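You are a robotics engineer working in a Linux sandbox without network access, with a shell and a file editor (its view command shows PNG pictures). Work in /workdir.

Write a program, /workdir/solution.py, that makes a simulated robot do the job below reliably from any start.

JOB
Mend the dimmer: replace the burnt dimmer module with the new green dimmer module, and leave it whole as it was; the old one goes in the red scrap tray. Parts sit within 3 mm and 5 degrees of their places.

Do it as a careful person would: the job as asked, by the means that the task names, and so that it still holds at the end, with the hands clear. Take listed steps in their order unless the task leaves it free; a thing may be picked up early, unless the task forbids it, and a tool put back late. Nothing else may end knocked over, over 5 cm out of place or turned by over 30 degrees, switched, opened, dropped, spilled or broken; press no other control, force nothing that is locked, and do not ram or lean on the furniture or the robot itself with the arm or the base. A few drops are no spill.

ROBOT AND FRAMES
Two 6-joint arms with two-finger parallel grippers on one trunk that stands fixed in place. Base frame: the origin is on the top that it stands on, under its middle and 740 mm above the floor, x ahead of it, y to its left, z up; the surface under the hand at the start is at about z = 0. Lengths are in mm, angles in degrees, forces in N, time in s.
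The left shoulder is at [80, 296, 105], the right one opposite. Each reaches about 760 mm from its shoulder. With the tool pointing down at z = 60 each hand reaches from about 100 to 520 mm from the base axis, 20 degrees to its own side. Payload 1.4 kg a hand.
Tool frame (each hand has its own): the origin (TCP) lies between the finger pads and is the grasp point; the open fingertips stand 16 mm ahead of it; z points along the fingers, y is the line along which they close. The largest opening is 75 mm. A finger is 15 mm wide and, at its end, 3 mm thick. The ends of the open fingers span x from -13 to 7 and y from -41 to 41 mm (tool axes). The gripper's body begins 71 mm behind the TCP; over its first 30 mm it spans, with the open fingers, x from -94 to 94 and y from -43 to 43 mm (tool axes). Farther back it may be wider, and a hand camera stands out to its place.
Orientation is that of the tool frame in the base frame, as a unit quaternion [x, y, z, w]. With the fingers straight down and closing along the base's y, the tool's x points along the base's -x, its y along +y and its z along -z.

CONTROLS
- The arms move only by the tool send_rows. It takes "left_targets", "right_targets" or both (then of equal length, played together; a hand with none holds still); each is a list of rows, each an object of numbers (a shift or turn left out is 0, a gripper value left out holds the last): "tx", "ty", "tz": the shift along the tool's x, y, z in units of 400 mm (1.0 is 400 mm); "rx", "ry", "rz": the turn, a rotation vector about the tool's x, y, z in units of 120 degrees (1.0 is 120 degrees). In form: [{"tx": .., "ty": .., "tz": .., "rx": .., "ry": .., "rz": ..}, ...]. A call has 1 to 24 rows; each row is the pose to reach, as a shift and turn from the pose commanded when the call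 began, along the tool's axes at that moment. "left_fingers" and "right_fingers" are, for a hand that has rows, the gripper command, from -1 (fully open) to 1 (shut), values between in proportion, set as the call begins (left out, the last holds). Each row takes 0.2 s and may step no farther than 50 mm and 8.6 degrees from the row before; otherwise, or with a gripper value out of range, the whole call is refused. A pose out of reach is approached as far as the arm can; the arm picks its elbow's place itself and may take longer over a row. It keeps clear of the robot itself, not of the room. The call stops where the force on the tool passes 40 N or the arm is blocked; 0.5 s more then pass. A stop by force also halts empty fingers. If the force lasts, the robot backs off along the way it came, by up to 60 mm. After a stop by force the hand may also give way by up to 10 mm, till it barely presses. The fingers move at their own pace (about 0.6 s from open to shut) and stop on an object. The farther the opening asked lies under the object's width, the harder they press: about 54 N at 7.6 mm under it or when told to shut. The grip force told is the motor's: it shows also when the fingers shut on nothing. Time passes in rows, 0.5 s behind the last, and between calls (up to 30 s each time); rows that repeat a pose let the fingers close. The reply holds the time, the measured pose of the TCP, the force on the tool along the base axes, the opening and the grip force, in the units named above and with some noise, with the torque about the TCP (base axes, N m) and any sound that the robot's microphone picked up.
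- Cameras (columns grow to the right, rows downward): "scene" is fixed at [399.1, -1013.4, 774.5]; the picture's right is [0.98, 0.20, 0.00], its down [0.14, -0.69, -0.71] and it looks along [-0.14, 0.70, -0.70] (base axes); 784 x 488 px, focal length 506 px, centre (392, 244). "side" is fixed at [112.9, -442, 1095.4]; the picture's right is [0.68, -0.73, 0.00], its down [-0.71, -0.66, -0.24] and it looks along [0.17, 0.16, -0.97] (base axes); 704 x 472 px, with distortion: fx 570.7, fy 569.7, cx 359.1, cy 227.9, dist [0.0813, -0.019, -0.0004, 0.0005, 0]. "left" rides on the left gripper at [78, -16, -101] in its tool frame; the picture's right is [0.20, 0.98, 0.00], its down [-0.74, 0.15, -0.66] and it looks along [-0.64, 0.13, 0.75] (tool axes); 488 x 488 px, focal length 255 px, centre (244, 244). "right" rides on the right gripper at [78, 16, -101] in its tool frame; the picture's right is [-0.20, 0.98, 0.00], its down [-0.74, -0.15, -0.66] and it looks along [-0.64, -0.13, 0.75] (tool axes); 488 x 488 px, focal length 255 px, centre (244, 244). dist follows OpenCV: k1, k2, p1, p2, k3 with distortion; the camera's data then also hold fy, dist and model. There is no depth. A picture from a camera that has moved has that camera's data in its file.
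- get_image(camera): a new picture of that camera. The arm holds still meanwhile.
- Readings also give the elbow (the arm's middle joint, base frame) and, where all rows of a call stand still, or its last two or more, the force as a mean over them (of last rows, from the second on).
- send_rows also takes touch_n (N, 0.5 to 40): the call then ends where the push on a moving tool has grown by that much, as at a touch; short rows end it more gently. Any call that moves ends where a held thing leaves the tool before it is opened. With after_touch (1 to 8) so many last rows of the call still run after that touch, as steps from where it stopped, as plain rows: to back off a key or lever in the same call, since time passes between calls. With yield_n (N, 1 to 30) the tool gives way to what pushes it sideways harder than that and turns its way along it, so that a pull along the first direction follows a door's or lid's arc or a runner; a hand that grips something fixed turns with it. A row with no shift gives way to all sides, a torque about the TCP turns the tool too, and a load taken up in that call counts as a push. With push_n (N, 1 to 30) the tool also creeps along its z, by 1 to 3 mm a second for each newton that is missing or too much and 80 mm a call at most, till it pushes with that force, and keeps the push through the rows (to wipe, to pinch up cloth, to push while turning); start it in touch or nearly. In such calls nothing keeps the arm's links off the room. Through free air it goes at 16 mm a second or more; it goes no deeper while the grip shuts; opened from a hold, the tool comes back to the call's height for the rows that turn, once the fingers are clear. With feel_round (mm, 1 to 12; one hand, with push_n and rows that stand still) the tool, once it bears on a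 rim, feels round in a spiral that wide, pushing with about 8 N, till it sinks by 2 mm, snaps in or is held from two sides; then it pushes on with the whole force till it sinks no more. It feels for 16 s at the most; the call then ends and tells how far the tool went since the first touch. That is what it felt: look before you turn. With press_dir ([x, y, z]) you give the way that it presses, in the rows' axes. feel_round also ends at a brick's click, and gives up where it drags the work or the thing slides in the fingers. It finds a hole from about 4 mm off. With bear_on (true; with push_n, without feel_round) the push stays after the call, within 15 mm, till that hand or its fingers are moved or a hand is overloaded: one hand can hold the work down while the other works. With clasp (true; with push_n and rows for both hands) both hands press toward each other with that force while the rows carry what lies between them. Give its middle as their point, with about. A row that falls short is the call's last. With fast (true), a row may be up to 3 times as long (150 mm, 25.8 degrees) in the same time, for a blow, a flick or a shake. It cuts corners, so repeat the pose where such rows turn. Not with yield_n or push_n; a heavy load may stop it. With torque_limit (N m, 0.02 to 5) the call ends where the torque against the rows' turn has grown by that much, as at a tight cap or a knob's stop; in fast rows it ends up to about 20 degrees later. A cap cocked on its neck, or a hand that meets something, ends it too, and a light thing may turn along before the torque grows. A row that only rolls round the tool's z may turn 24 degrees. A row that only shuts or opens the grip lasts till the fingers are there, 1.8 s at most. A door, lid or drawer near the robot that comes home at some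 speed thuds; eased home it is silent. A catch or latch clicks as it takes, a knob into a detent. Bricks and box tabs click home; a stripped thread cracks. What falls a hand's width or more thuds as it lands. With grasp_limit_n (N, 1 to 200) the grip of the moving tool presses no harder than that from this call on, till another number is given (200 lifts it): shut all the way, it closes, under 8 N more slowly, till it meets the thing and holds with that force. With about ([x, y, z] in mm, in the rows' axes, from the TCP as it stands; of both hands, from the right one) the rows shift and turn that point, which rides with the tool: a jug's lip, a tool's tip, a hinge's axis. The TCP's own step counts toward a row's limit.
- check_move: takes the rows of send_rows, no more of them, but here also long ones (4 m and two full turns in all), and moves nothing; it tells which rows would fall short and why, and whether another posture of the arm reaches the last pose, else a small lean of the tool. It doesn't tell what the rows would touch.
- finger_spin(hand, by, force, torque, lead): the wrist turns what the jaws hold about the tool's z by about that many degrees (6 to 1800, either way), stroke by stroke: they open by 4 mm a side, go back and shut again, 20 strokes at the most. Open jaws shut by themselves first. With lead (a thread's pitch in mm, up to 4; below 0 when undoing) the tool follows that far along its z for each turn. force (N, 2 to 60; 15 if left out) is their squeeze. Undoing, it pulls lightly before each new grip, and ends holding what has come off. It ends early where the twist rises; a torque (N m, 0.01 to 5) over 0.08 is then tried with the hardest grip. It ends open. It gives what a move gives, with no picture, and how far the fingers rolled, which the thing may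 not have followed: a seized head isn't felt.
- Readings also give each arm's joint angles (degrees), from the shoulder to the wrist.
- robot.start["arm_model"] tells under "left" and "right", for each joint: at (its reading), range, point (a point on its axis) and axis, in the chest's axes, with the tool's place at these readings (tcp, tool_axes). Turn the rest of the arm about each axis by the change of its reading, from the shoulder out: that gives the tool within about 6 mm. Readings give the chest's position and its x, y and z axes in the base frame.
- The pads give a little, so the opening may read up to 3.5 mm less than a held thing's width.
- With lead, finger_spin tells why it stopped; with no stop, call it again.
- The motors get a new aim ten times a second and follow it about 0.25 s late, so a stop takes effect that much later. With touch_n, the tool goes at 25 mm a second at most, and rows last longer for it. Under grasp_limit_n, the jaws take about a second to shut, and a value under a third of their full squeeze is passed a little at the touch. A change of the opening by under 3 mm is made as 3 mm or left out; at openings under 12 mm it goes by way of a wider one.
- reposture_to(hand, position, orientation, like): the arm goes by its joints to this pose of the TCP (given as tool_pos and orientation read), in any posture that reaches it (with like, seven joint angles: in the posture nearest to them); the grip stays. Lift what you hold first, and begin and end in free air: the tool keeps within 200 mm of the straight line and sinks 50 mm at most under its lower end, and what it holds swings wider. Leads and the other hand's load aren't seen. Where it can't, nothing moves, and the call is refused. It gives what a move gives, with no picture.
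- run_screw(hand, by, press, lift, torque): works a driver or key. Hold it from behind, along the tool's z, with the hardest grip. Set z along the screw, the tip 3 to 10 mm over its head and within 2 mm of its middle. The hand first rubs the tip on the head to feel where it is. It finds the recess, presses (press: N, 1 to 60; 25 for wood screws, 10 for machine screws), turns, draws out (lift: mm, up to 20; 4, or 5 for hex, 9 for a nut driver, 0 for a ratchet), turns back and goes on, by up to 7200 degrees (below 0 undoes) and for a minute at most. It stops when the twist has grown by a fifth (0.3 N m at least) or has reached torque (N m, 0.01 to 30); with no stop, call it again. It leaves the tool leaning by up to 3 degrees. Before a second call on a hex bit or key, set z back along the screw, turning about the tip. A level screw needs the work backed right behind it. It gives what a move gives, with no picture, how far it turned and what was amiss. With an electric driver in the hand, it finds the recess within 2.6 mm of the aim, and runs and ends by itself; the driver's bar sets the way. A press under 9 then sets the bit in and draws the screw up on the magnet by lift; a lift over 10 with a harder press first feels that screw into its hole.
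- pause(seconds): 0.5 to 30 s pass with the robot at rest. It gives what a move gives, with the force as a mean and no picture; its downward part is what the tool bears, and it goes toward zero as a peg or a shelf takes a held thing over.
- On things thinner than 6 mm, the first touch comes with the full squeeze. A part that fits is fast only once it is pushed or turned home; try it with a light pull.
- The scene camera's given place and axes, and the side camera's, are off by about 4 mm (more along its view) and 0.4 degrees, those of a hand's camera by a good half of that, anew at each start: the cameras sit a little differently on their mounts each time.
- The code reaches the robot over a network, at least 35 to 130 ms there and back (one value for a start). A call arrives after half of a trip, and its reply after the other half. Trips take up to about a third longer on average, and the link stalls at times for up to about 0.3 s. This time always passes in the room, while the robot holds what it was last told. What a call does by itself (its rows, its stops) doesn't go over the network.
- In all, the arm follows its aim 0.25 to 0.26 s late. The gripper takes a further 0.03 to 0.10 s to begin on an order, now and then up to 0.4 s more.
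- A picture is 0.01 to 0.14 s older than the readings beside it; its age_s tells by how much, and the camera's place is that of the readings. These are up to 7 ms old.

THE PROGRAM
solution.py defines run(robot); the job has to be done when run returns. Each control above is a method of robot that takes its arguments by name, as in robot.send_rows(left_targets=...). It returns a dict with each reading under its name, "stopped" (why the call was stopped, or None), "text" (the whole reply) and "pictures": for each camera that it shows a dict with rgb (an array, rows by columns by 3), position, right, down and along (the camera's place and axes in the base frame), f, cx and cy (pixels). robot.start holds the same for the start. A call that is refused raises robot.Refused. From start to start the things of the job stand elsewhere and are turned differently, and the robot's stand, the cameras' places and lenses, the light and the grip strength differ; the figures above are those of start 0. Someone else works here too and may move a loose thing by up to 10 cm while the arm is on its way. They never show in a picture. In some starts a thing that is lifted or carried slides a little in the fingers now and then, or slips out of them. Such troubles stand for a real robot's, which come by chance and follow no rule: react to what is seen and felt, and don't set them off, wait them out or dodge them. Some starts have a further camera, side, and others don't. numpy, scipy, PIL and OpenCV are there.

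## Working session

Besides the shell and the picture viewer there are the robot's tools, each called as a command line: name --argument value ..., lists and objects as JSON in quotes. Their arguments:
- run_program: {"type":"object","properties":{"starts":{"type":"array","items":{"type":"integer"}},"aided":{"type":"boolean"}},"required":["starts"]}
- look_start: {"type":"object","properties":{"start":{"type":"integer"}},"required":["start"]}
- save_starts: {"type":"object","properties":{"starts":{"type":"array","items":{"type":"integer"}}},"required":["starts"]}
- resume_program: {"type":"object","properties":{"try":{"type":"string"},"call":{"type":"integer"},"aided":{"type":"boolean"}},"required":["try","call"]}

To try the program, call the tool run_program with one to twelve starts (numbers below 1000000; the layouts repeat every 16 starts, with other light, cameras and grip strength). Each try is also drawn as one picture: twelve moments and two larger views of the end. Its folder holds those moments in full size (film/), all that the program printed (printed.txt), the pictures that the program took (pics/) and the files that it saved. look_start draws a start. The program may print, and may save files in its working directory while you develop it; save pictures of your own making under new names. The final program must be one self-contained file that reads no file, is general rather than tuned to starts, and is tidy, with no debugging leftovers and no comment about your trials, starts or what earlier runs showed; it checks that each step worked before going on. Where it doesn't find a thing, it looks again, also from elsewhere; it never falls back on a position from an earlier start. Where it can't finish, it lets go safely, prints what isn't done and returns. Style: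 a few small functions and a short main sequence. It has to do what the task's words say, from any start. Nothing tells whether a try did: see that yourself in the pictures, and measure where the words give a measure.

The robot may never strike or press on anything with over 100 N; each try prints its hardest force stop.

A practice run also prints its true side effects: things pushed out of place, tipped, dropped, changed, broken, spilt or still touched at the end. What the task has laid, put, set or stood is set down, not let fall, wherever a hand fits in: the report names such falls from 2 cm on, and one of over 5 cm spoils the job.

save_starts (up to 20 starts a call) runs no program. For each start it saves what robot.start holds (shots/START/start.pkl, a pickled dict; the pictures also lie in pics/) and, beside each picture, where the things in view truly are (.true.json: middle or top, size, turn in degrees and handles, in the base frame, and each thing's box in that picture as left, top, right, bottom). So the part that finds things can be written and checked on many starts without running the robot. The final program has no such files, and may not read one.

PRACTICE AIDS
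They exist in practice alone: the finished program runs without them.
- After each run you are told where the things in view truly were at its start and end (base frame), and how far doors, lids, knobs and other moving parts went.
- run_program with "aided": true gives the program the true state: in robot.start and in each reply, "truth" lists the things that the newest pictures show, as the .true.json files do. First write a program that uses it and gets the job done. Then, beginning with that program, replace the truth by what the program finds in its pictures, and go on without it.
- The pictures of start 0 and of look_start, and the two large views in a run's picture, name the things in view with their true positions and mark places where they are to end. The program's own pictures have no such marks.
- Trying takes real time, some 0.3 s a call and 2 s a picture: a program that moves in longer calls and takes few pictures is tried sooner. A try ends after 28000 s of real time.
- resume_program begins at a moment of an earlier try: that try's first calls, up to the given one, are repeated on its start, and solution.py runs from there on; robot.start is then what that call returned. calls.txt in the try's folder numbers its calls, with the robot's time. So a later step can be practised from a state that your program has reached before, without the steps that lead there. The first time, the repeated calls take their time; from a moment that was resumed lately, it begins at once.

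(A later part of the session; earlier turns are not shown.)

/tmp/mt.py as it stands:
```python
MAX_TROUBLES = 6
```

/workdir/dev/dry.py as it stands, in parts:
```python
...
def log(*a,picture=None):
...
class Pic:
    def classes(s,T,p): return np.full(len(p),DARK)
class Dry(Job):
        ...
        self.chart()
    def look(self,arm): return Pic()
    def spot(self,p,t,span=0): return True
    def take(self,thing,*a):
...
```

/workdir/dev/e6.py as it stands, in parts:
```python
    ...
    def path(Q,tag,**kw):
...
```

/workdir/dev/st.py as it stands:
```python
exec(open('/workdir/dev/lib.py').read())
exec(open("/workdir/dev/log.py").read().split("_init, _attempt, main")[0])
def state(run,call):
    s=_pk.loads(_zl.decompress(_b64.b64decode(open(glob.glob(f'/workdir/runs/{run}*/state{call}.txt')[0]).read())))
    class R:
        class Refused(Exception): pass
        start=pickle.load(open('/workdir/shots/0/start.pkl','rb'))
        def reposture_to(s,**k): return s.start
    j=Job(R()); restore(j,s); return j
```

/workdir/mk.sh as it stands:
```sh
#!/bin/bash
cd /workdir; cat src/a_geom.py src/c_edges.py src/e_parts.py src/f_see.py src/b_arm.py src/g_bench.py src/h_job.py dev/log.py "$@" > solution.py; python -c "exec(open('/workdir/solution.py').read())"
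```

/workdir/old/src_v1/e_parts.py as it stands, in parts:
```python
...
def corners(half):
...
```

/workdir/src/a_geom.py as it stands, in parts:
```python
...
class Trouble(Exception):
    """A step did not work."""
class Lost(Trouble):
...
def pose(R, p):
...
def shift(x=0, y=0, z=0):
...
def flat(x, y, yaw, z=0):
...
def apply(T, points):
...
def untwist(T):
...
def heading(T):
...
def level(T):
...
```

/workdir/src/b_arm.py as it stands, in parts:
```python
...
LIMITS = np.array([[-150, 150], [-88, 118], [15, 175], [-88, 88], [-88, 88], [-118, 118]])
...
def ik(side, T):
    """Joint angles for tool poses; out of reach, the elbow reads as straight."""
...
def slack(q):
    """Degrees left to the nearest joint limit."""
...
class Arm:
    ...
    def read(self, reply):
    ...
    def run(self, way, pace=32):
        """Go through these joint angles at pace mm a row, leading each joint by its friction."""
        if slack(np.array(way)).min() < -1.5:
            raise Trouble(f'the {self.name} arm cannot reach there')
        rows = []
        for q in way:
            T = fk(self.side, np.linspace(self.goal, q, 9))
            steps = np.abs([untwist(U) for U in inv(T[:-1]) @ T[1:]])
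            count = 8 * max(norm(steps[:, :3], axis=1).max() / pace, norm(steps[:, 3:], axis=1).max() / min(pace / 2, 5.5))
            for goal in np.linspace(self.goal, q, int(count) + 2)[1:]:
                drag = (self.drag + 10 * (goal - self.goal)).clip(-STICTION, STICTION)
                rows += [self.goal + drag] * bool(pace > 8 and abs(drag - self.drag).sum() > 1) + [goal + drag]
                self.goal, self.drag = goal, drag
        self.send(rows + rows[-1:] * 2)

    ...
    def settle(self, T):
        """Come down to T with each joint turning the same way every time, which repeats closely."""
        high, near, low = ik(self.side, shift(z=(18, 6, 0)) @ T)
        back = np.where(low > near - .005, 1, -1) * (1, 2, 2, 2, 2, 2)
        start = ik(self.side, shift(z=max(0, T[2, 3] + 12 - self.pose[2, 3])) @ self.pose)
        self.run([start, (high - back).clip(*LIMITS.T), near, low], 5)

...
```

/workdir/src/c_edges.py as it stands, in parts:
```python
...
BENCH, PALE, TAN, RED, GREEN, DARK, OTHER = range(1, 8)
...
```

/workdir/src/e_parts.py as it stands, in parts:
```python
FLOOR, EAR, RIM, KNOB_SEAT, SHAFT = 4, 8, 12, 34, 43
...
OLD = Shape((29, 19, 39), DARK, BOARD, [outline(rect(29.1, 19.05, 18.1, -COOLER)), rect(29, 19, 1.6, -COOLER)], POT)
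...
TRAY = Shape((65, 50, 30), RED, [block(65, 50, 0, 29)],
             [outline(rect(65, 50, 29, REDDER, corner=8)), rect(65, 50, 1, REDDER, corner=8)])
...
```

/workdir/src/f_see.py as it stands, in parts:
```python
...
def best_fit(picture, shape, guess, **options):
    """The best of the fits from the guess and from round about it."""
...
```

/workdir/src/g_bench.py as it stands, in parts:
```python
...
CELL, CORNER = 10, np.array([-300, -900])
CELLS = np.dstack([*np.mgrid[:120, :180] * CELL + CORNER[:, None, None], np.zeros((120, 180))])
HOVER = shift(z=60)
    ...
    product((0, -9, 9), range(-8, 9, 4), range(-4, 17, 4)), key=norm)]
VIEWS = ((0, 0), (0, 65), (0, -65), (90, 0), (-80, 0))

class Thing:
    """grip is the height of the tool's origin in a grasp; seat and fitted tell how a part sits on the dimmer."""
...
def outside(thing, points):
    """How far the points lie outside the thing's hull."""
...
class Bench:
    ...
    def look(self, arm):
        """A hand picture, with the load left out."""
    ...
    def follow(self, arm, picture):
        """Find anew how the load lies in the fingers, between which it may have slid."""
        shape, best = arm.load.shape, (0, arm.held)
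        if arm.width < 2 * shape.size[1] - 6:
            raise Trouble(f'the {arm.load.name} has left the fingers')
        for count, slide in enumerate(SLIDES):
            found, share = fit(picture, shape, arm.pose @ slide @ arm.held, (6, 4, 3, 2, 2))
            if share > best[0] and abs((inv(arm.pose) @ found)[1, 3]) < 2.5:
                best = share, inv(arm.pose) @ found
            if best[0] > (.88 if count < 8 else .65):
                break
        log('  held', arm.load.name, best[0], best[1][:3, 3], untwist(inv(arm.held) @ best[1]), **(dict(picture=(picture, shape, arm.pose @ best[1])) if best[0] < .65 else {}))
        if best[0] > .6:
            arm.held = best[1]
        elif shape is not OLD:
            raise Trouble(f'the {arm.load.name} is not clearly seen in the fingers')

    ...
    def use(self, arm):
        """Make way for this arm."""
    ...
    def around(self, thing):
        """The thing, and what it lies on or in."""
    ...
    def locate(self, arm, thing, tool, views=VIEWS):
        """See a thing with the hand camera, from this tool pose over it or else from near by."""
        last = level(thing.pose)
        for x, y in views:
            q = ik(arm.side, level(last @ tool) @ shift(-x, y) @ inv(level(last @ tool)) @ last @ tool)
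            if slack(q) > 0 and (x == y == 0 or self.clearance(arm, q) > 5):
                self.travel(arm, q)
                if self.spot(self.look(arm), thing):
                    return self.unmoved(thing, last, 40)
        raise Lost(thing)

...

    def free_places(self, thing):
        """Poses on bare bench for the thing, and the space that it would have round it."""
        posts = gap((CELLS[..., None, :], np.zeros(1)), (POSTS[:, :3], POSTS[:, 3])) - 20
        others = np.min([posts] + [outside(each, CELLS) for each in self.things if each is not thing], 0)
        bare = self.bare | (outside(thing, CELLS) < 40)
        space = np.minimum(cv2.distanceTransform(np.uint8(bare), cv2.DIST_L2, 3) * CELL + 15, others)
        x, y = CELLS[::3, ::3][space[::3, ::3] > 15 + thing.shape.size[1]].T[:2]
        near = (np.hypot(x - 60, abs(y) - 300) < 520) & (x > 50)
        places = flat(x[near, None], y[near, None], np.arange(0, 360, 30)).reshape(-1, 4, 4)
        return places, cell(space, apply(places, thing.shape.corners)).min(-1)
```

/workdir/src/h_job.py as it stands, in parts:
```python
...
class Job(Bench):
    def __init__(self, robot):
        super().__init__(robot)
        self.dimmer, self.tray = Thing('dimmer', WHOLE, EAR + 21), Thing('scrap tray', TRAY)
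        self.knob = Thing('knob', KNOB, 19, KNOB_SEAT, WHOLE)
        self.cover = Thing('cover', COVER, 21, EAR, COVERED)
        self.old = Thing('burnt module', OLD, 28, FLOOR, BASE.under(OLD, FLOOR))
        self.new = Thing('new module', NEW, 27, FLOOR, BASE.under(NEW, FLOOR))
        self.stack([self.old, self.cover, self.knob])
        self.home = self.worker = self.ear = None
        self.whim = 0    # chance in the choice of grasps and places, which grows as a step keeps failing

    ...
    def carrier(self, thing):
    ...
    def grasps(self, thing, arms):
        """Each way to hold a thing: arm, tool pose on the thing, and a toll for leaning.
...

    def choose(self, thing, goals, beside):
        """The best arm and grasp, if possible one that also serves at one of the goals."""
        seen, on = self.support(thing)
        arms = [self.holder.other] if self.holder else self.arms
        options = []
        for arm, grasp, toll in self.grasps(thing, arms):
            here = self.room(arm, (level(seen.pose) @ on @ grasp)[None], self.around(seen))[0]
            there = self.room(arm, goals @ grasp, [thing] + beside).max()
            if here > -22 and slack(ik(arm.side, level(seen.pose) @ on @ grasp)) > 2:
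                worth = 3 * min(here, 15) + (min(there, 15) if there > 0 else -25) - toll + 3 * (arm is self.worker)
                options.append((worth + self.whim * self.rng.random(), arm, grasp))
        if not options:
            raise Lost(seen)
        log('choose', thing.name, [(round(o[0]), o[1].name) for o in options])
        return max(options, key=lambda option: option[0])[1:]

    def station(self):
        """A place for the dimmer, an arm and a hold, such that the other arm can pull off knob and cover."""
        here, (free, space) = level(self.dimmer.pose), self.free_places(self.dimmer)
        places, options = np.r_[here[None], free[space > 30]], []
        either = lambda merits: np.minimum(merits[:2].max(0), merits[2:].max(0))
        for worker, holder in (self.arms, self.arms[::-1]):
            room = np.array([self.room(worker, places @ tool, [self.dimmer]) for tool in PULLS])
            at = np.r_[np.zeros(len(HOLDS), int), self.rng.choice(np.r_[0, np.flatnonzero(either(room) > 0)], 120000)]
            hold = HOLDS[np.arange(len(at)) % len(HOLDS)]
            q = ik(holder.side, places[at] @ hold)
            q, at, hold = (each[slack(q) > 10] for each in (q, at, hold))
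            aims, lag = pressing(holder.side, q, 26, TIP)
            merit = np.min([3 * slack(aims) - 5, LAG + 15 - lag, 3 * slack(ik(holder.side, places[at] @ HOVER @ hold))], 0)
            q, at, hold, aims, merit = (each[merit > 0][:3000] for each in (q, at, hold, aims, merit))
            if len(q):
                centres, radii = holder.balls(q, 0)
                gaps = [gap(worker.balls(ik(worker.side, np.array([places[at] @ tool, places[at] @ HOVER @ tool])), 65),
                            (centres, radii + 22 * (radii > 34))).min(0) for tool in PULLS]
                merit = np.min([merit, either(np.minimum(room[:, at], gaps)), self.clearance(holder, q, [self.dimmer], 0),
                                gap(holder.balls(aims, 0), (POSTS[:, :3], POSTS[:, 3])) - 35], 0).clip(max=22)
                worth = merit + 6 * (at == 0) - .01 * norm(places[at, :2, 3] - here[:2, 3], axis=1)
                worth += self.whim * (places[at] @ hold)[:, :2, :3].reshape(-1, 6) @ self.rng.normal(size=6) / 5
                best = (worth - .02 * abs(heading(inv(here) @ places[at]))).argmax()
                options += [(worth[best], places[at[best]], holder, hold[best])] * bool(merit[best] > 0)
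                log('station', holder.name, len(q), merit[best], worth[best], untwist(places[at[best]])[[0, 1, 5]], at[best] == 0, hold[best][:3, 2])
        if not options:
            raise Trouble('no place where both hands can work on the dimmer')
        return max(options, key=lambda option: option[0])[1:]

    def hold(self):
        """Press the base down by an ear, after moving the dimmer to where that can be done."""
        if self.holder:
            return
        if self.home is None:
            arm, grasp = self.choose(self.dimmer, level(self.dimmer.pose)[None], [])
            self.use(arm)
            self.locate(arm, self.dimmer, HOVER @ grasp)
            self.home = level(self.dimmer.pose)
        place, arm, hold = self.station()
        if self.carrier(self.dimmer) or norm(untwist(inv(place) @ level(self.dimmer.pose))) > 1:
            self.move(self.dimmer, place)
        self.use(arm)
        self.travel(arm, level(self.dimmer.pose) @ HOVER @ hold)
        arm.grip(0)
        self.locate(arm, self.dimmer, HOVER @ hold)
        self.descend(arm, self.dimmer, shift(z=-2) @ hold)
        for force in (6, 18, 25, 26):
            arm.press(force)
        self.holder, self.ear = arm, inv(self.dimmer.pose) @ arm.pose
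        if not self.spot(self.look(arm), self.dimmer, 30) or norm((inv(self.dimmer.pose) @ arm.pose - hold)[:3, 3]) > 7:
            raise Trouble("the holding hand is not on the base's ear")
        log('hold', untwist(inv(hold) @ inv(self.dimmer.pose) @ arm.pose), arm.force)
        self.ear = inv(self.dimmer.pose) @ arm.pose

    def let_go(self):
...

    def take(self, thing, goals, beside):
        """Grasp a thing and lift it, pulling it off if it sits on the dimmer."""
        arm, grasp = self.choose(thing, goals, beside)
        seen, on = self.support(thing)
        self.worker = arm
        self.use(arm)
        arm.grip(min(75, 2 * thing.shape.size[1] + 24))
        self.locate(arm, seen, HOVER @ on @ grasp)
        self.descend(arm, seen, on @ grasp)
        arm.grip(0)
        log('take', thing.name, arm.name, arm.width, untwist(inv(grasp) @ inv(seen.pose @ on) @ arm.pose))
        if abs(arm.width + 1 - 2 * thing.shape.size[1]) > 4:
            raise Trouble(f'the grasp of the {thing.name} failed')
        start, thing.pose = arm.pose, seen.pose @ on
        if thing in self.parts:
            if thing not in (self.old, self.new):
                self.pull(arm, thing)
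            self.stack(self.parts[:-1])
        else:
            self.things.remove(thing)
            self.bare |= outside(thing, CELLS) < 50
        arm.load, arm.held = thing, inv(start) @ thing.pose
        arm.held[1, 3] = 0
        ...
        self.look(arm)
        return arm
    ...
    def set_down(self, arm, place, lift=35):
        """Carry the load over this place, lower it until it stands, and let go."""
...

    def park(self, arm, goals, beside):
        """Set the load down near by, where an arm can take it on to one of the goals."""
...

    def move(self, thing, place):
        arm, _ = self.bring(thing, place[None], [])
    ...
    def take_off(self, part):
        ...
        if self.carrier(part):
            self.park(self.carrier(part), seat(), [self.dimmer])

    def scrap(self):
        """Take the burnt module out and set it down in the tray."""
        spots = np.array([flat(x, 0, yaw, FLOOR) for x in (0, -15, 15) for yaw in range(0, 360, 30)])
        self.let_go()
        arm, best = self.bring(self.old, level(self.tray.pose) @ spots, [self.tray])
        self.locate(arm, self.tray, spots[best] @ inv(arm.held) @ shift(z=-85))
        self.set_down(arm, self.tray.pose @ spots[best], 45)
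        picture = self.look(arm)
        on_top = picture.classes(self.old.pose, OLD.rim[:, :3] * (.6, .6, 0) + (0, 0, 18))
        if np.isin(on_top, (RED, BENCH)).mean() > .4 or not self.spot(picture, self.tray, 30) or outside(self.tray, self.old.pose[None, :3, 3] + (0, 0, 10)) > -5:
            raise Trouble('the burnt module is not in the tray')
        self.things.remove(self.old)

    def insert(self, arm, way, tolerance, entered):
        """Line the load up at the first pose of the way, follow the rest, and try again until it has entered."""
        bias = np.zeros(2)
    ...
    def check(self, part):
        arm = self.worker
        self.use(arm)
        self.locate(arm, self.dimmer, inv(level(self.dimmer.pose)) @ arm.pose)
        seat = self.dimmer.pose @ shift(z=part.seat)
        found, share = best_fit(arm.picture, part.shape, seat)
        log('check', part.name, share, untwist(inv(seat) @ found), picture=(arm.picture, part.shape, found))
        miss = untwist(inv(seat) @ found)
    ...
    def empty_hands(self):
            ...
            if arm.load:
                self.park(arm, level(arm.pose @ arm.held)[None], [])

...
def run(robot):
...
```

View /workdir/v/m.png

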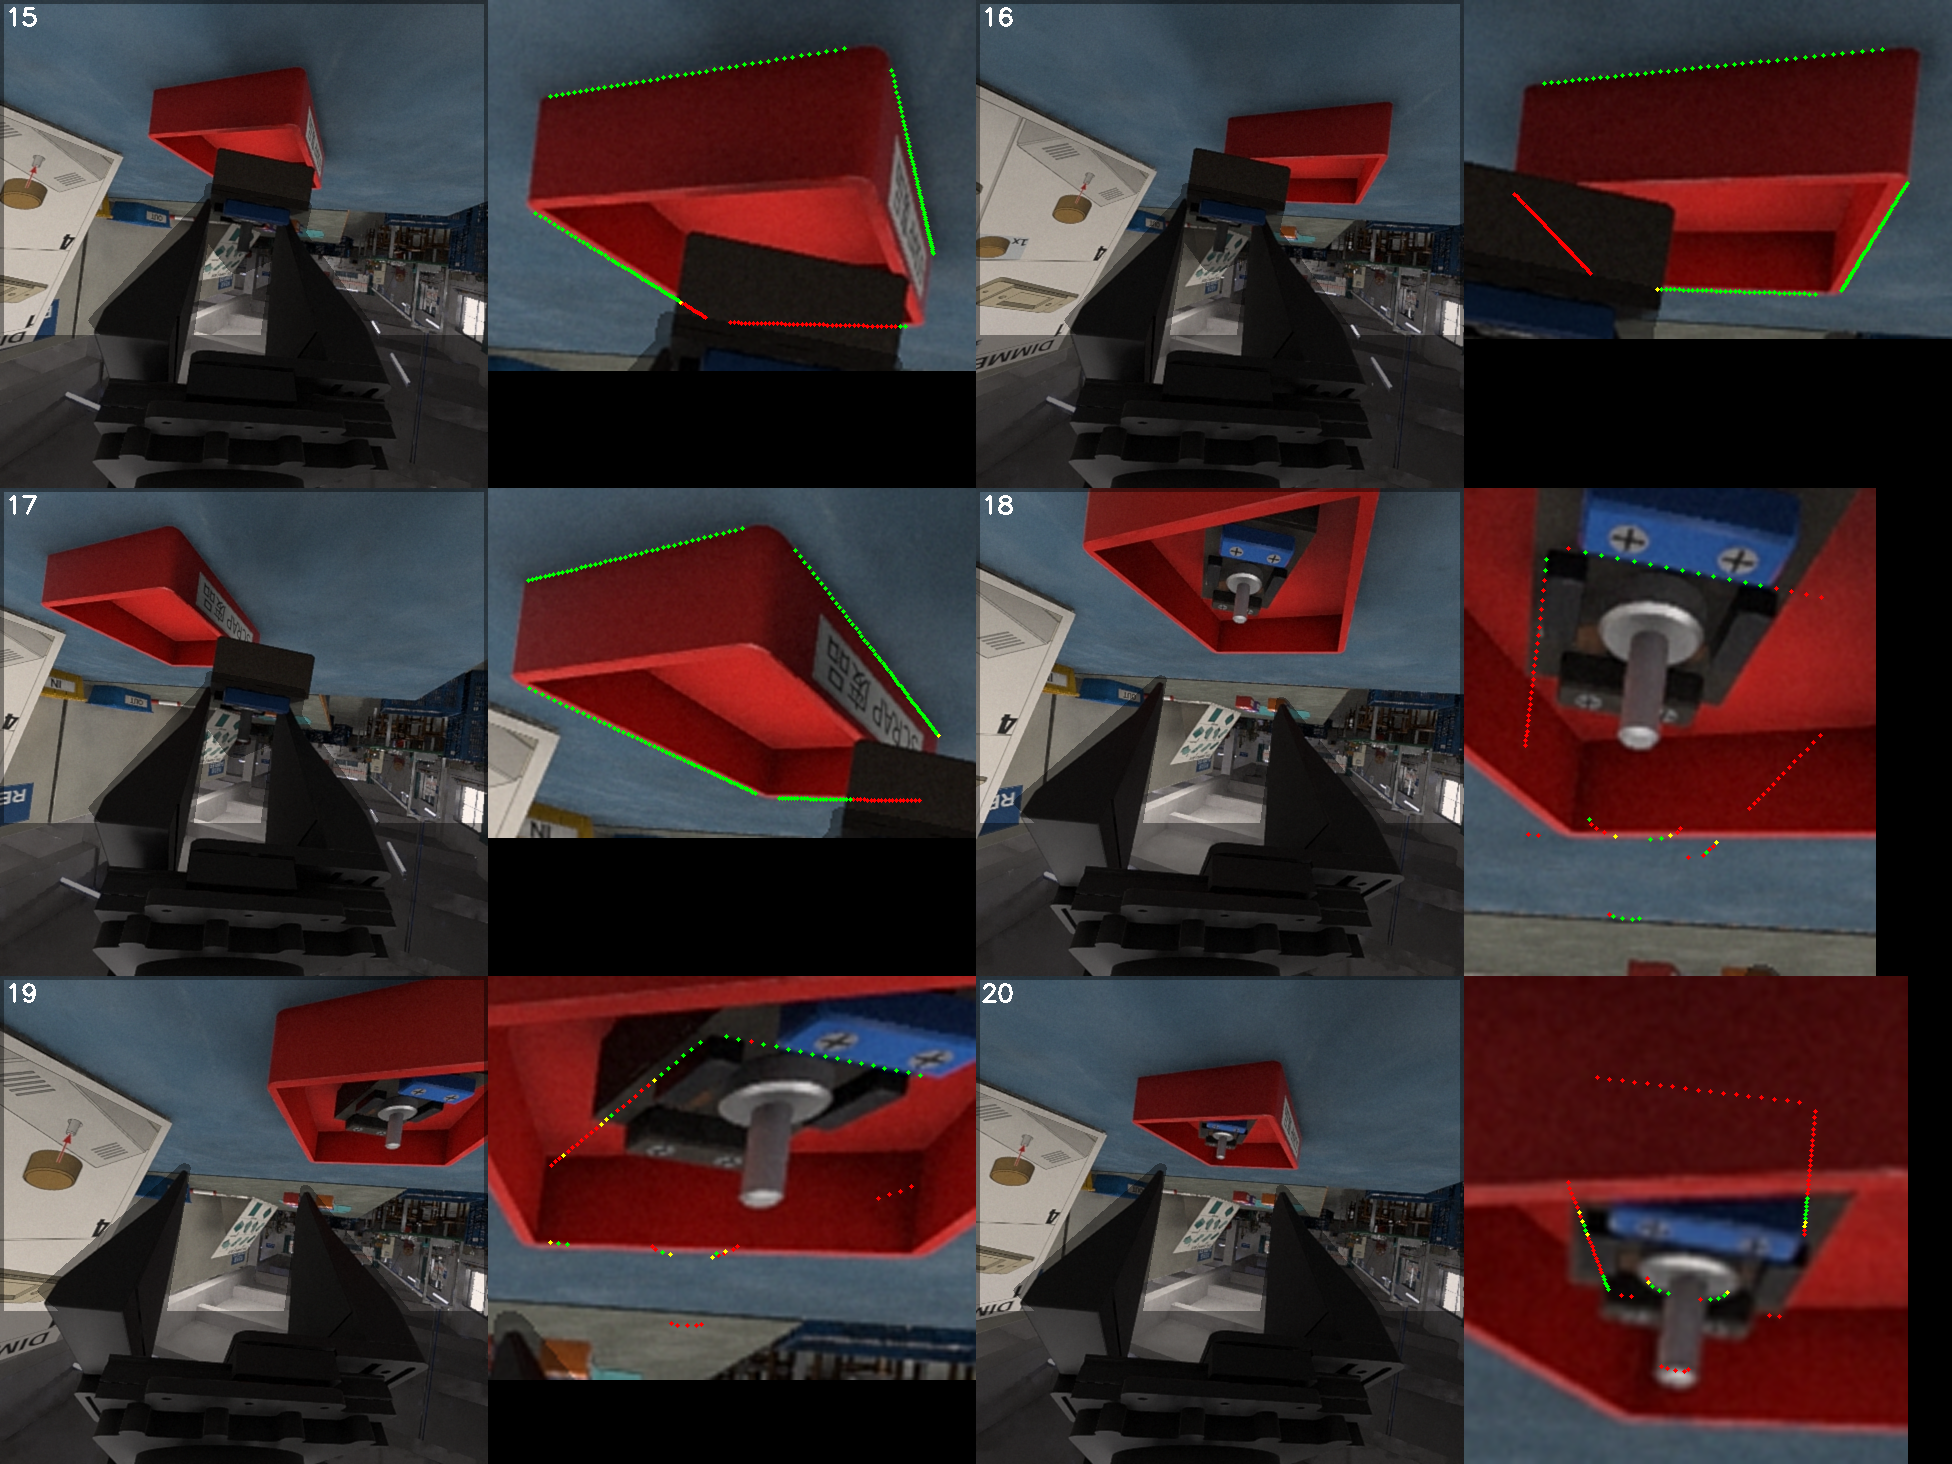

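```bash
cd /workdir; cat dev/lib.py | head -40; cat > dev/map.py <<'E'
exec(open('/workdir/dev/st.py').read())
def drawmap(j):
    im=np.dstack([j.bare*120+ (j.heights>0)*0+40]*3).astype('u1'); im[j.heights>0,2]+=60
    im=cv2.resize(im,None,fx=4,fy=4,interpolation=cv2.INTER_NEAREST)
    px=lambda p: tuple(np.int32(((p[:2]-CORNER)/CELL+.5)*4)[::-1].tolist())
    for t in j.things:
        c=apply(level(t.pose),t.shape.corners[[0,2,6,4]]); cv2.polylines(im,[np.array([px(p) for p in c])],True,(0,255,255),1)
    for a in j.arms: cv2.circle(im,px(np.array([60,300.*a.side])),12,(255,0,0),2)
    return np.ascontiguousarray(im[::-1,::-1])
if __name__=='__main__':
    ims=[drawmap(state(sys.argv[1],c)) for c in sys.argv[2:]]
    cv2.imwrite('/workdir/v/map.png',np.hstack(ims))
E
python dev/map.py 048_start27 9 267; python dev/pv.py 048_start27 30; python - <<'E'
exec(open('/workdir/dev/st.py').read())
j=state('048_start107',179); print(j.arms[0].q, j.arms[0].goal, ik(1,shift(z=[20,60])@j.arms[0].pose))
a=cv2.imread('/workdir/v/map.png'); b=cv2.imread('/workdir/v/m.png')[:,:976]; c=cv2.imread('/workdir/shots/27/pics/000_scene.png') if os.path.exists('/workdir/shots/27/pics/000_scene.png') else cv2.imread(glob.glob('/workdir/shots/27/pics/*scene.png')[0])
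out=np.zeros((480+488,1760,3),'u1'); out[:480,:a.shape[1]]=a; out[480:,:976]=b; out[480:,976:]=c; cv2.imwrite('/workdir/v/m.png',out)
E
```

```text
import pickle,sys,json,glob,time
for f in ('a_geom','c_edges','e_parts','f_see','b_arm','g_bench','h_job'): exec(open(f'/workdir/src/{f}.py').read())
np.set_printoptions(precision=2, suppress=True, linewidth=170)
S=sorted(int(p.split('/')[-1]) for p in glob.glob('/workdir/shots/*'))
def truth(s):
    out={}
    for f in glob.glob(f'/workdir/shots/{s}/pics/*.true.json'):
        for t in json.load(open(f))['things']:
            if 'centre' in t: out[t['name']]=flat(*t['centre'][:2],t['yaw'])
    return out
def sheet(ims,cols,out='/workdir/v/m.png',sc=1):
    ims=list(ims)
    while len(ims)%cols: ims.append(np.zeros_like(ims[0]))
    im=np.vstack([np.hstack(ims[i:i+cols]) for i in range(0,len(ims),cols)])
    cv2.imwrite(out,cv2.resize(im,None,fx=sc,fy=sc,interpolation=cv2.INTER_AREA))
def draw(p,shape,W,size=600):
    V=edges_in_view(p,shape,W); uv=p.project(W,V[:,:3]); f,n,w=find_edges(p,V,W,2); e=((f-uv)*n).sum(1)
    lo=np.maximum(uv.min(0)-20,0).astype(int); hi=(uv.max(0)+20).astype(int)
    im=np.ascontiguousarray((p.data['rgb']*(.6+.4*p.clear[...,None])).astype('u1')[lo[1]:hi[1],lo[0]:hi[0],::-1]); sc=size/max(im.shape[:2])
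    im=cv2.resize(im,None,fx=sc,fy=sc,interpolation=cv2.INTER_CUBIC)
    for q,a,b in zip(uv,e,w): cv2.circle(im,tuple(np.int32((q-lo+.5)*sc)),2,(0,255,0) if b>0 and abs(a)<.4 else (0,255,255) if b>0 and abs(a)<1 else (0,0,255),-1)
    return cv2.copyMakeBorder(im,0,max(0,size-im.shape[0]),0,max(0,size-im.shape[1]),0)[:size,:size]
[-65.25  45.03  62.59  74.71  -2.57  81.3 ] [-65.17  45.23  61.58  75.2   -2.72  81.53] [[-65.25  44.86  58.34  79.13  -2.57  81.3 ]
 [-65.25  46.22  46.82  89.3   -2.57  81.3 ]]Traceback (most recent call last):
  File "<stdin>", line 3, in <module>
NameError: name 'os' is not defined. Did you forget to import 'os'?
```

View /workdir/v/m.png

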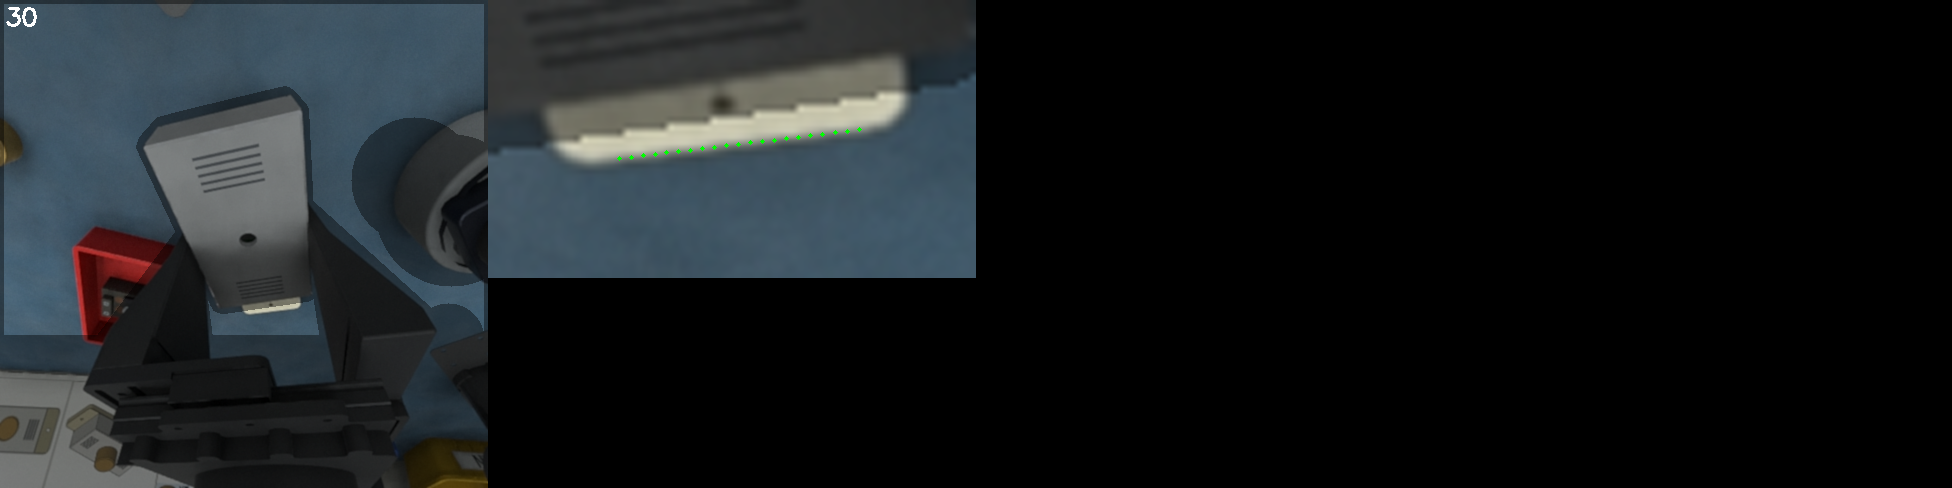

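```bash
cd /workdir; python - <<'E'
import cv2,glob,numpy as np
a=cv2.imread('/workdir/v/map.png'); c=cv2.imread(glob.glob('/workdir/shots/27/pics/*scene.png')[0])
out=np.zeros((480+488,1440,3),'u1'); out[:480,:a.shape[1]]=a; out[480:,:784]=c; cv2.imwrite('/workdir/v/m.png',cv2.resize(out,None,fx=.8,fy=.8,interpolation=cv2.INTER_AREA))
E
```

```text
(no output)
```

View /workdir/v/m.png

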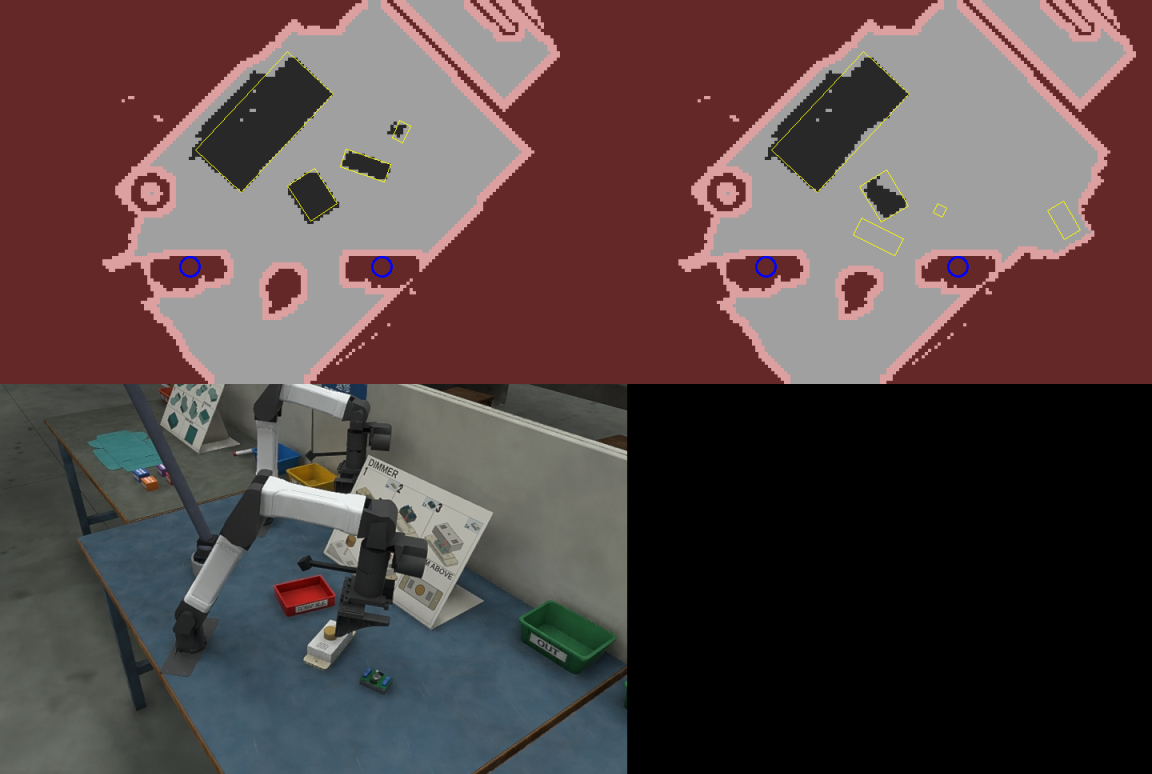

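```bash
cd /workdir; cp -r src old/src_048; python - <<'E'
def sub(p,*pairs):
    s=open(p).read()
    for a,b in pairs:
        assert s.count(a)==1,(a,s.count(a)); s=s.replace(a,b)
    open(p,'w').write(s)
sub('src/b_arm.py',
("        if slack(np.array(way)).min() < -1.5:\n            raise Trouble(f'the {self.name} arm cannot reach there')\n        rows = []\n        for q in way:\n",
 "        if slack(np.array(way)).min() < -15:\n            raise Trouble(f'the {self.name} arm cannot reach there')\n        rows = []\n        for q in np.clip(way, *LIMITS.T):\n"),
("self.run([start, (high - back).clip(*LIMITS.T), near, low], 5)","self.run([start, high - back, near, low], 5)"))
sub('src/g_bench.py',
("VIEWS = ((0, 0), (0, 65), (0, -65), (90, 0), (-80, 0))",
 "VIEWS = ((0, 0, 0), (0, 65, 0), (0, -65, 0), (90, 0, 0), (0, 60, 45), (0, -60, 45), (90, 0, 45), (-80, 0, 0))"),
("        for x, y in views:\n            q = ik(arm.side, level(last @ tool) @ shift(-x, y) @ inv(level(last @ tool)) @ last @ tool)",
 "        for x, y, z in views:\n            q = ik(arm.side, level(last @ tool) @ shift(-x, y, z) @ inv(level(last @ tool)) @ last @ tool)"),
("        if best[0] > .6:\n","        if best[0] > (.88 if shape is OLD else .6):\n"),
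("    def free_places(self, thing):",
 '''    def without(self, thing):
        """The bench that is bare once the thing is gone from it."""
        within = cv2.morphologyEx(np.uint8(self.bare), cv2.MORPH_CLOSE, np.ones((15, 15), 'u1'), borderValue=0) > 0
        return self.bare | within & (outside(thing, CELLS) < 50) & (thing in self.things)

    def free_places(self, thing):'''),
("        bare = self.bare | (outside(thing, CELLS) < 40)\n        space = np.minimum(cv2.distanceTransform(np.uint8(bare), cv2.DIST_L2, 3)",
 "        space = np.minimum(cv2.distanceTransform(np.uint8(self.without(thing)), cv2.DIST_L2, 3)"))
s=open('src/h_job.py').read()
park=s[s.index("    def park(self"):s.index("    def move(self")]
scrap=s[s.index("    def scrap(self"):s.index("    def insert(self")]
sub('src/h_job.py',
("Thing('scrap tray', TRAY)","Thing('scrap tray', TRAY, 30)"),
('''    def choose(self, thing, goals, beside):
        """The best arm and grasp, if possible one that also serves at one of the goals."""''',
'''    def choose(self, thing, goals, beside, detour=25):
        """The best arm and grasp; detour is the toll for one that serves at none of the goals."""'''),
("if there > 0 else -25)","if there > 0 else max(there - 15, -detour))"),
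('''        if self.holder:
            return
        if self.home is None:
            arm, grasp = self.choose(self.dimmer, level(self.dimmer.pose)[None], [])
            self.use(arm)
            self.locate(arm, self.dimmer, HOVER @ grasp)
''','''        if self.holder and self.holder.force[2] > 12:
            return
        self.let_go()
        if self.home is None:
            self.inspect(self.dimmer)
'''),
("    def station(self):",'''    def inspect(self, thing):
        """A picture of a thing, by the hand that is over it or else by the one that reaches it best."""
        arm = self.worker
        if arm and norm((arm.pose - thing.pose)[:2, 3]) < 70 and not self.whim:
            tool = inv(level(thing.pose)) @ arm.pose
        else:
            arm, grasp = self.choose(thing, level(thing.pose)[None], [])
            tool = HOVER @ grasp
        self.use(arm)
        self.locate(arm, thing, tool)
        return arm.picture

    def station(self):'''),
("    def take(self, thing, goals, beside):","    def take(self, thing, goals, beside, detour=25):"),
("        arm, grasp = self.choose(thing, goals, beside)\n","        arm, grasp = self.choose(thing, goals, beside, detour)\n"),
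("            self.things.remove(thing)\n            self.bare |= outside(thing, CELLS) < 50\n","            self.bare = self.without(thing)\n            self.things.remove(thing)\n"),
(park,'''    def parking(self, arm, goals, beside):
        """A place near by for the load, and how well an arm could take it on from there to one of the goals."""
        thing, grasp = arm.load, inv(arm.held)
        thing.pose = level(arm.pose @ arm.held)
        places, space = self.free_places(thing)
        merit = np.minimum(self.room(arm, places @ grasp, [thing]), space - 15)
        places, merit = places[merit > 0], merit[merit > 0]
        if not len(places):
            raise Trouble(f'no place for the {thing.name}')
        arm.load, holder, self.holder = None, self.holder, None
        onward = np.max([np.minimum(self.room(then, places @ tool, [thing]), room) - toll / 2 if room > -20 else 0 * merit - 200
                         for then, tool, toll in self.grasps(thing, self.arms)
                         for room in [self.room(then, goals @ tool, [thing] + beside).max()]], 0)
        arm.load, self.holder = thing, holder
        merit = 1.5 * merit.clip(max=30) + onward.clip(max=25) + onward.clip(max=0)
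        merit -= .05 * norm(places[:, :2, 3] - thing.pose[:2, 3], axis=1) + .03 * abs(heading(inv(thing.pose) @ places))
        log('park', thing.name, merit.max(), onward[merit.argmax()], untwist(places[merit.argmax()]))
        return places[merit.argmax()], onward[merit.argmax()]

    def bring(self, thing, goals, beside):
        """Get a thing into a hand that reaches one of the goals, by way of the bench if that helps."""
        for detour in (25, 150, 150):
            arm = self.carrier(thing) or self.take(thing, goals, beside, detour)
            self.let_go()
            self.use(arm)
            room = self.room(arm, goals @ inv(arm.held), [thing] + beside)
            place, onward = self.parking(arm, goals, beside) if room.max() < 0 else (None, 0)
            if room.max() > min(0, max(onward - 15, -20)):
                return arm, (room.clip(max=25) - np.linspace(0, 5, len(goals))).argmax()
            self.set_down(arm, place)
        raise Trouble(f'no arm can bring the {thing.name} to its place')

'''),
("            self.park(self.carrier(part), seat(), [self.dimmer])","            arm = self.carrier(part)\n            self.set_down(arm, self.parking(arm, seat(), [self.dimmer])[0])"),
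("                self.park(arm, level(arm.pose @ arm.held)[None], [])","                self.set_down(arm, self.parking(arm, level(arm.pose @ arm.held)[None], [])[0])"),
(scrap,'''    def scrap(self):
        """Take the burnt module out, set it down in the tray, and check that something shows in there."""
        self.let_go()
        if self.old not in self.things or self.tray not in self.around(self.old):
            arm, best = self.bring(self.old, level(self.tray.pose) @ TRAY_SPOTS, [self.tray])
            self.locate(arm, self.tray, TRAY_SPOTS[best] @ inv(arm.held) @ shift(z=-85))
            self.set_down(arm, self.tray.pose @ TRAY_SPOTS[best], 45)
        picture = self.inspect(self.tray)
        inside = picture.classes(self.tray.pose, np.mgrid[-54:55:4, -40:41:4, 29:30].reshape(3, -1).T)
        log('tray', np.mean(~np.isin(inside, (0, RED))), np.mean(inside > 0))
        if np.mean(~np.isin(inside, (0, RED))) < .03:
            raise Lost(self.old)
        self.things.remove(self.old)

'''),
("PULLS = ","TRAY_SPOTS = np.array([flat(x, 0, yaw, FLOOR) for x in (0, -15, 15) for yaw in range(0, 360, 30)])\nPULLS = "),
('''        arm = self.worker
        self.use(arm)
        self.locate(arm, self.dimmer, inv(level(self.dimmer.pose)) @ arm.pose)
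        seat = self.dimmer.pose @ shift(z=part.seat)
        found, share = best_fit(arm.picture, part.shape, seat)
        log('check', part.name, share, untwist(inv(seat) @ found), picture=(arm.picture, part.shape, found))''',
'''        picture = self.inspect(self.dimmer)
        seat = self.dimmer.pose @ shift(z=part.seat)
        found, share = best_fit(picture, part.shape, seat)
        log('check', part.name, share, untwist(inv(seat) @ found), picture=(picture, part.shape, found))'''))
sub('dev/dry.py',("    def look(self,arm): return Pic()","    def look(self,arm):\n        arm.picture=Pic(); return Pic()"))
E
./mk.sh; python dev/dry.py | grep -vE "station|choose" | cut -c1-120
```

```text
== layout 0
    park dimmer 65.3 31.61 [ 390. -540.    0.   -0.   -0. -120.]
    park knob 63.29 35.42 [ 360. -240.    0.   -0.   -0. -120.]
    park cover 57.38 33.32 [ 420. -330.    0.   -0.   -0. -150.]
    park dimmer 67.3 27.82 [ 240. -180.    0.    0.    0.  -30.]
   rows 2131 sim s 426.20000000000005 cpu 8.4 least arm/post/leaflet [ 9.56 27.02 36.63] high 17
== layout 1
    park knob 59.45 33.09 [300. 270.   0.   0.   0. 180.]
    park cover 55.49 28.0 [210. 390.   0.   0.   0. 120.]
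   rows 1847 sim s 369.40000000000003 cpu 7.5 least arm/post/leaflet [ 9.65 42.39 16.52] high 17
== layout 2
   HIT right [455.  65. -30.] ['survey', 'rest', 'back_off', 'run'] [ 402.4  -246.48  124.7 ]
   HIT right [464.  65.  -4.] ['survey', 'rest', 'back_off', 'run'] [ 398.13 -270.68  141.91]
    park knob 61.92 32.96 [330. 330.   0.   0.   0. -60.]
    park cover 61.02 36.0 [420. 240.   0.  -0.  -0. -90.]
    park new module 65.48 37.42 [180.  60.   0.   0.   0. 120.]
   rows 1952 sim s 390.40000000000003 cpu 8.3 least arm/post/leaflet [ 13.06   9.94 -29.88] high 42
== layout 3
    park knob 62.39 25.76 [ 300. -300.    0.   -0.   -0. -150.]
    park cover 58.53 27.21 [ 450. -270.    0.   -0.   -0. -120.]
   rows 1759 sim s 351.8 cpu 6.3 least arm/post/leaflet [ 8.28 37.39  2.86] high 66
== layout 4
    park knob 63.64 26.0 [390. 240.   0.   0.   0. -60.]
    park cover 52.37 18.0 [510. 180.   0.   0.   0. -60.]
   rows 1753 sim s 350.6 cpu 7.3 least arm/post/leaflet [11.41 46.37 11.82] high 74
== layout 5
    park dimmer 67.41 29.88 [ 270. -330.    0.   -0.   -0.  -90.]
    park knob 61.4 24.8 [ 360. -120.    0.   -0.   -0.  -90.]
    park cover 56.73 29.88 [ 330. -240.    0.   -0.   -0. -150.]
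    park dimmer 67.3 35.21 [270.   0.   0.   0.   0. 150.]
   rows 2138 sim s 427.6 cpu 9.9 least arm/post/leaflet [10.71 46.51 30.23] high 22
== layout 6
    park knob 61.92 25.62 [ 180.  -30.    0.   -0.   -0. -120.]
    park cover 58.18 26.51 [ 240. -270.    0.   -0.   -0.  -90.]
   rows 1766 sim s 353.20000000000005 cpu 7.9 least arm/post/leaflet [ 7.9  44.75 47.75] high 22
== layout 7
    park knob 53.56 18.81 [ 270. -270.    0.    0.    0.  180.]
    park cover 51.1 30.94 [ 450. -420.    0.   -0.   -0. -120.]
   rows 1528 sim s 305.6 cpu 8.1 least arm/post/leaflet [ 9.6  47.42  1.68] high 92
== layout 8
    park knob 63.64 28.94 [ 330. -270.    0.   -0.   -0. -120.]
    park cover 58.58 32.05 [ 450. -270.    0.   -0.   -0. -120.]
   rows 1724 sim s 344.8 cpu 7.0 least arm/post/leaflet [ 9.56 29.58  1.74] high 42
== layout 9
    park knob 54.24 23.9 [300.  90.   0.   0.   0. 180.]
    park cover 50.97 26.27 [360. 300.   0.   0.   0. -60.]
   rows 1598 sim s 319.6 cpu 6.9 least arm/post/leaflet [ 9.78 49.37  2.06] high 69
== layout 10
    park knob 60.12 29.56 [ 360.  180.    0.   -0.   -0. -120.]
    park cover 56.12 24.92 [180.   0.   0.   0.   0. -60.]
   rows 1821 sim s 364.20000000000005 cpu 7.7 least arm/post/leaflet [11.   36.66 29.85] high 59
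== layout 11
   HIT left [456.  56. -14.] ['survey', 'rest', 'back_off', 'run'] [282.72 320.68 128.2 ]
    park knob 47.28 18.07 [240. 300.   0.   0.   0. 120.]
    park cover -26.73 -7.07 [ 180.  360.    0.   -0.   -0. -120.]
   rows 1988 sim s 397.6 cpu 9.6 least arm/post/leaflet [  9.04  20.04 -14.49] high 191
== layout 12
    park knob 60.52 32.09 [ 300. -270.    0.    0.    0.  -30.]
    park cover 56.44 36.26 [ 420. -330.    0.    0.    0.  -30.]
   rows 1402 sim s 280.40000000000003 cpu 7.6 least arm/post/leaflet [ 7.53 49.37 33.08] high 13
== layout 13
    park knob 63.64 28.65 [420. 210.   0.   0.   0. -60.]
    park cover 60.51 25.88 [270. 300.   0.   0.   0. -60.]
   rows 1698 sim s 339.6 cpu 7.0 least arm/post/leaflet [13.31 32.57 90.15] high 34
== layout 14
    park knob 60.61 38.0 [330. 210.   0.   0.   0. 150.]
    park cover 58.03 30.07 [240. 300.   0.   0.   0.  90.]
   rows 1801 sim s 360.20000000000005 cpu 7.6 least arm/post/leaflet [16.72 46.29 69.96] high 51
== layout 15
    park dimmer 66.53 25.78 [ 420. -180.    0.    0.    0.  -60.]
    park knob 59.39 33.78 [ 390. -300.    0.   -0.   -0. -150.]
    park cover 57.01 25.78 [ 270. -390.    0.    0.    0.  180.]
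    park dimmer 66.7 31.25 [ 240. -180.    0.    0.    0.  150.]
   rows 2074 sim s 414.8 cpu 7.4 least arm/post/leaflet [10.7  46.56 38.68] high 73
```

```bash
cd /workdir; ./mk.sh /tmp/mt.py
```

```text
(no output)
```

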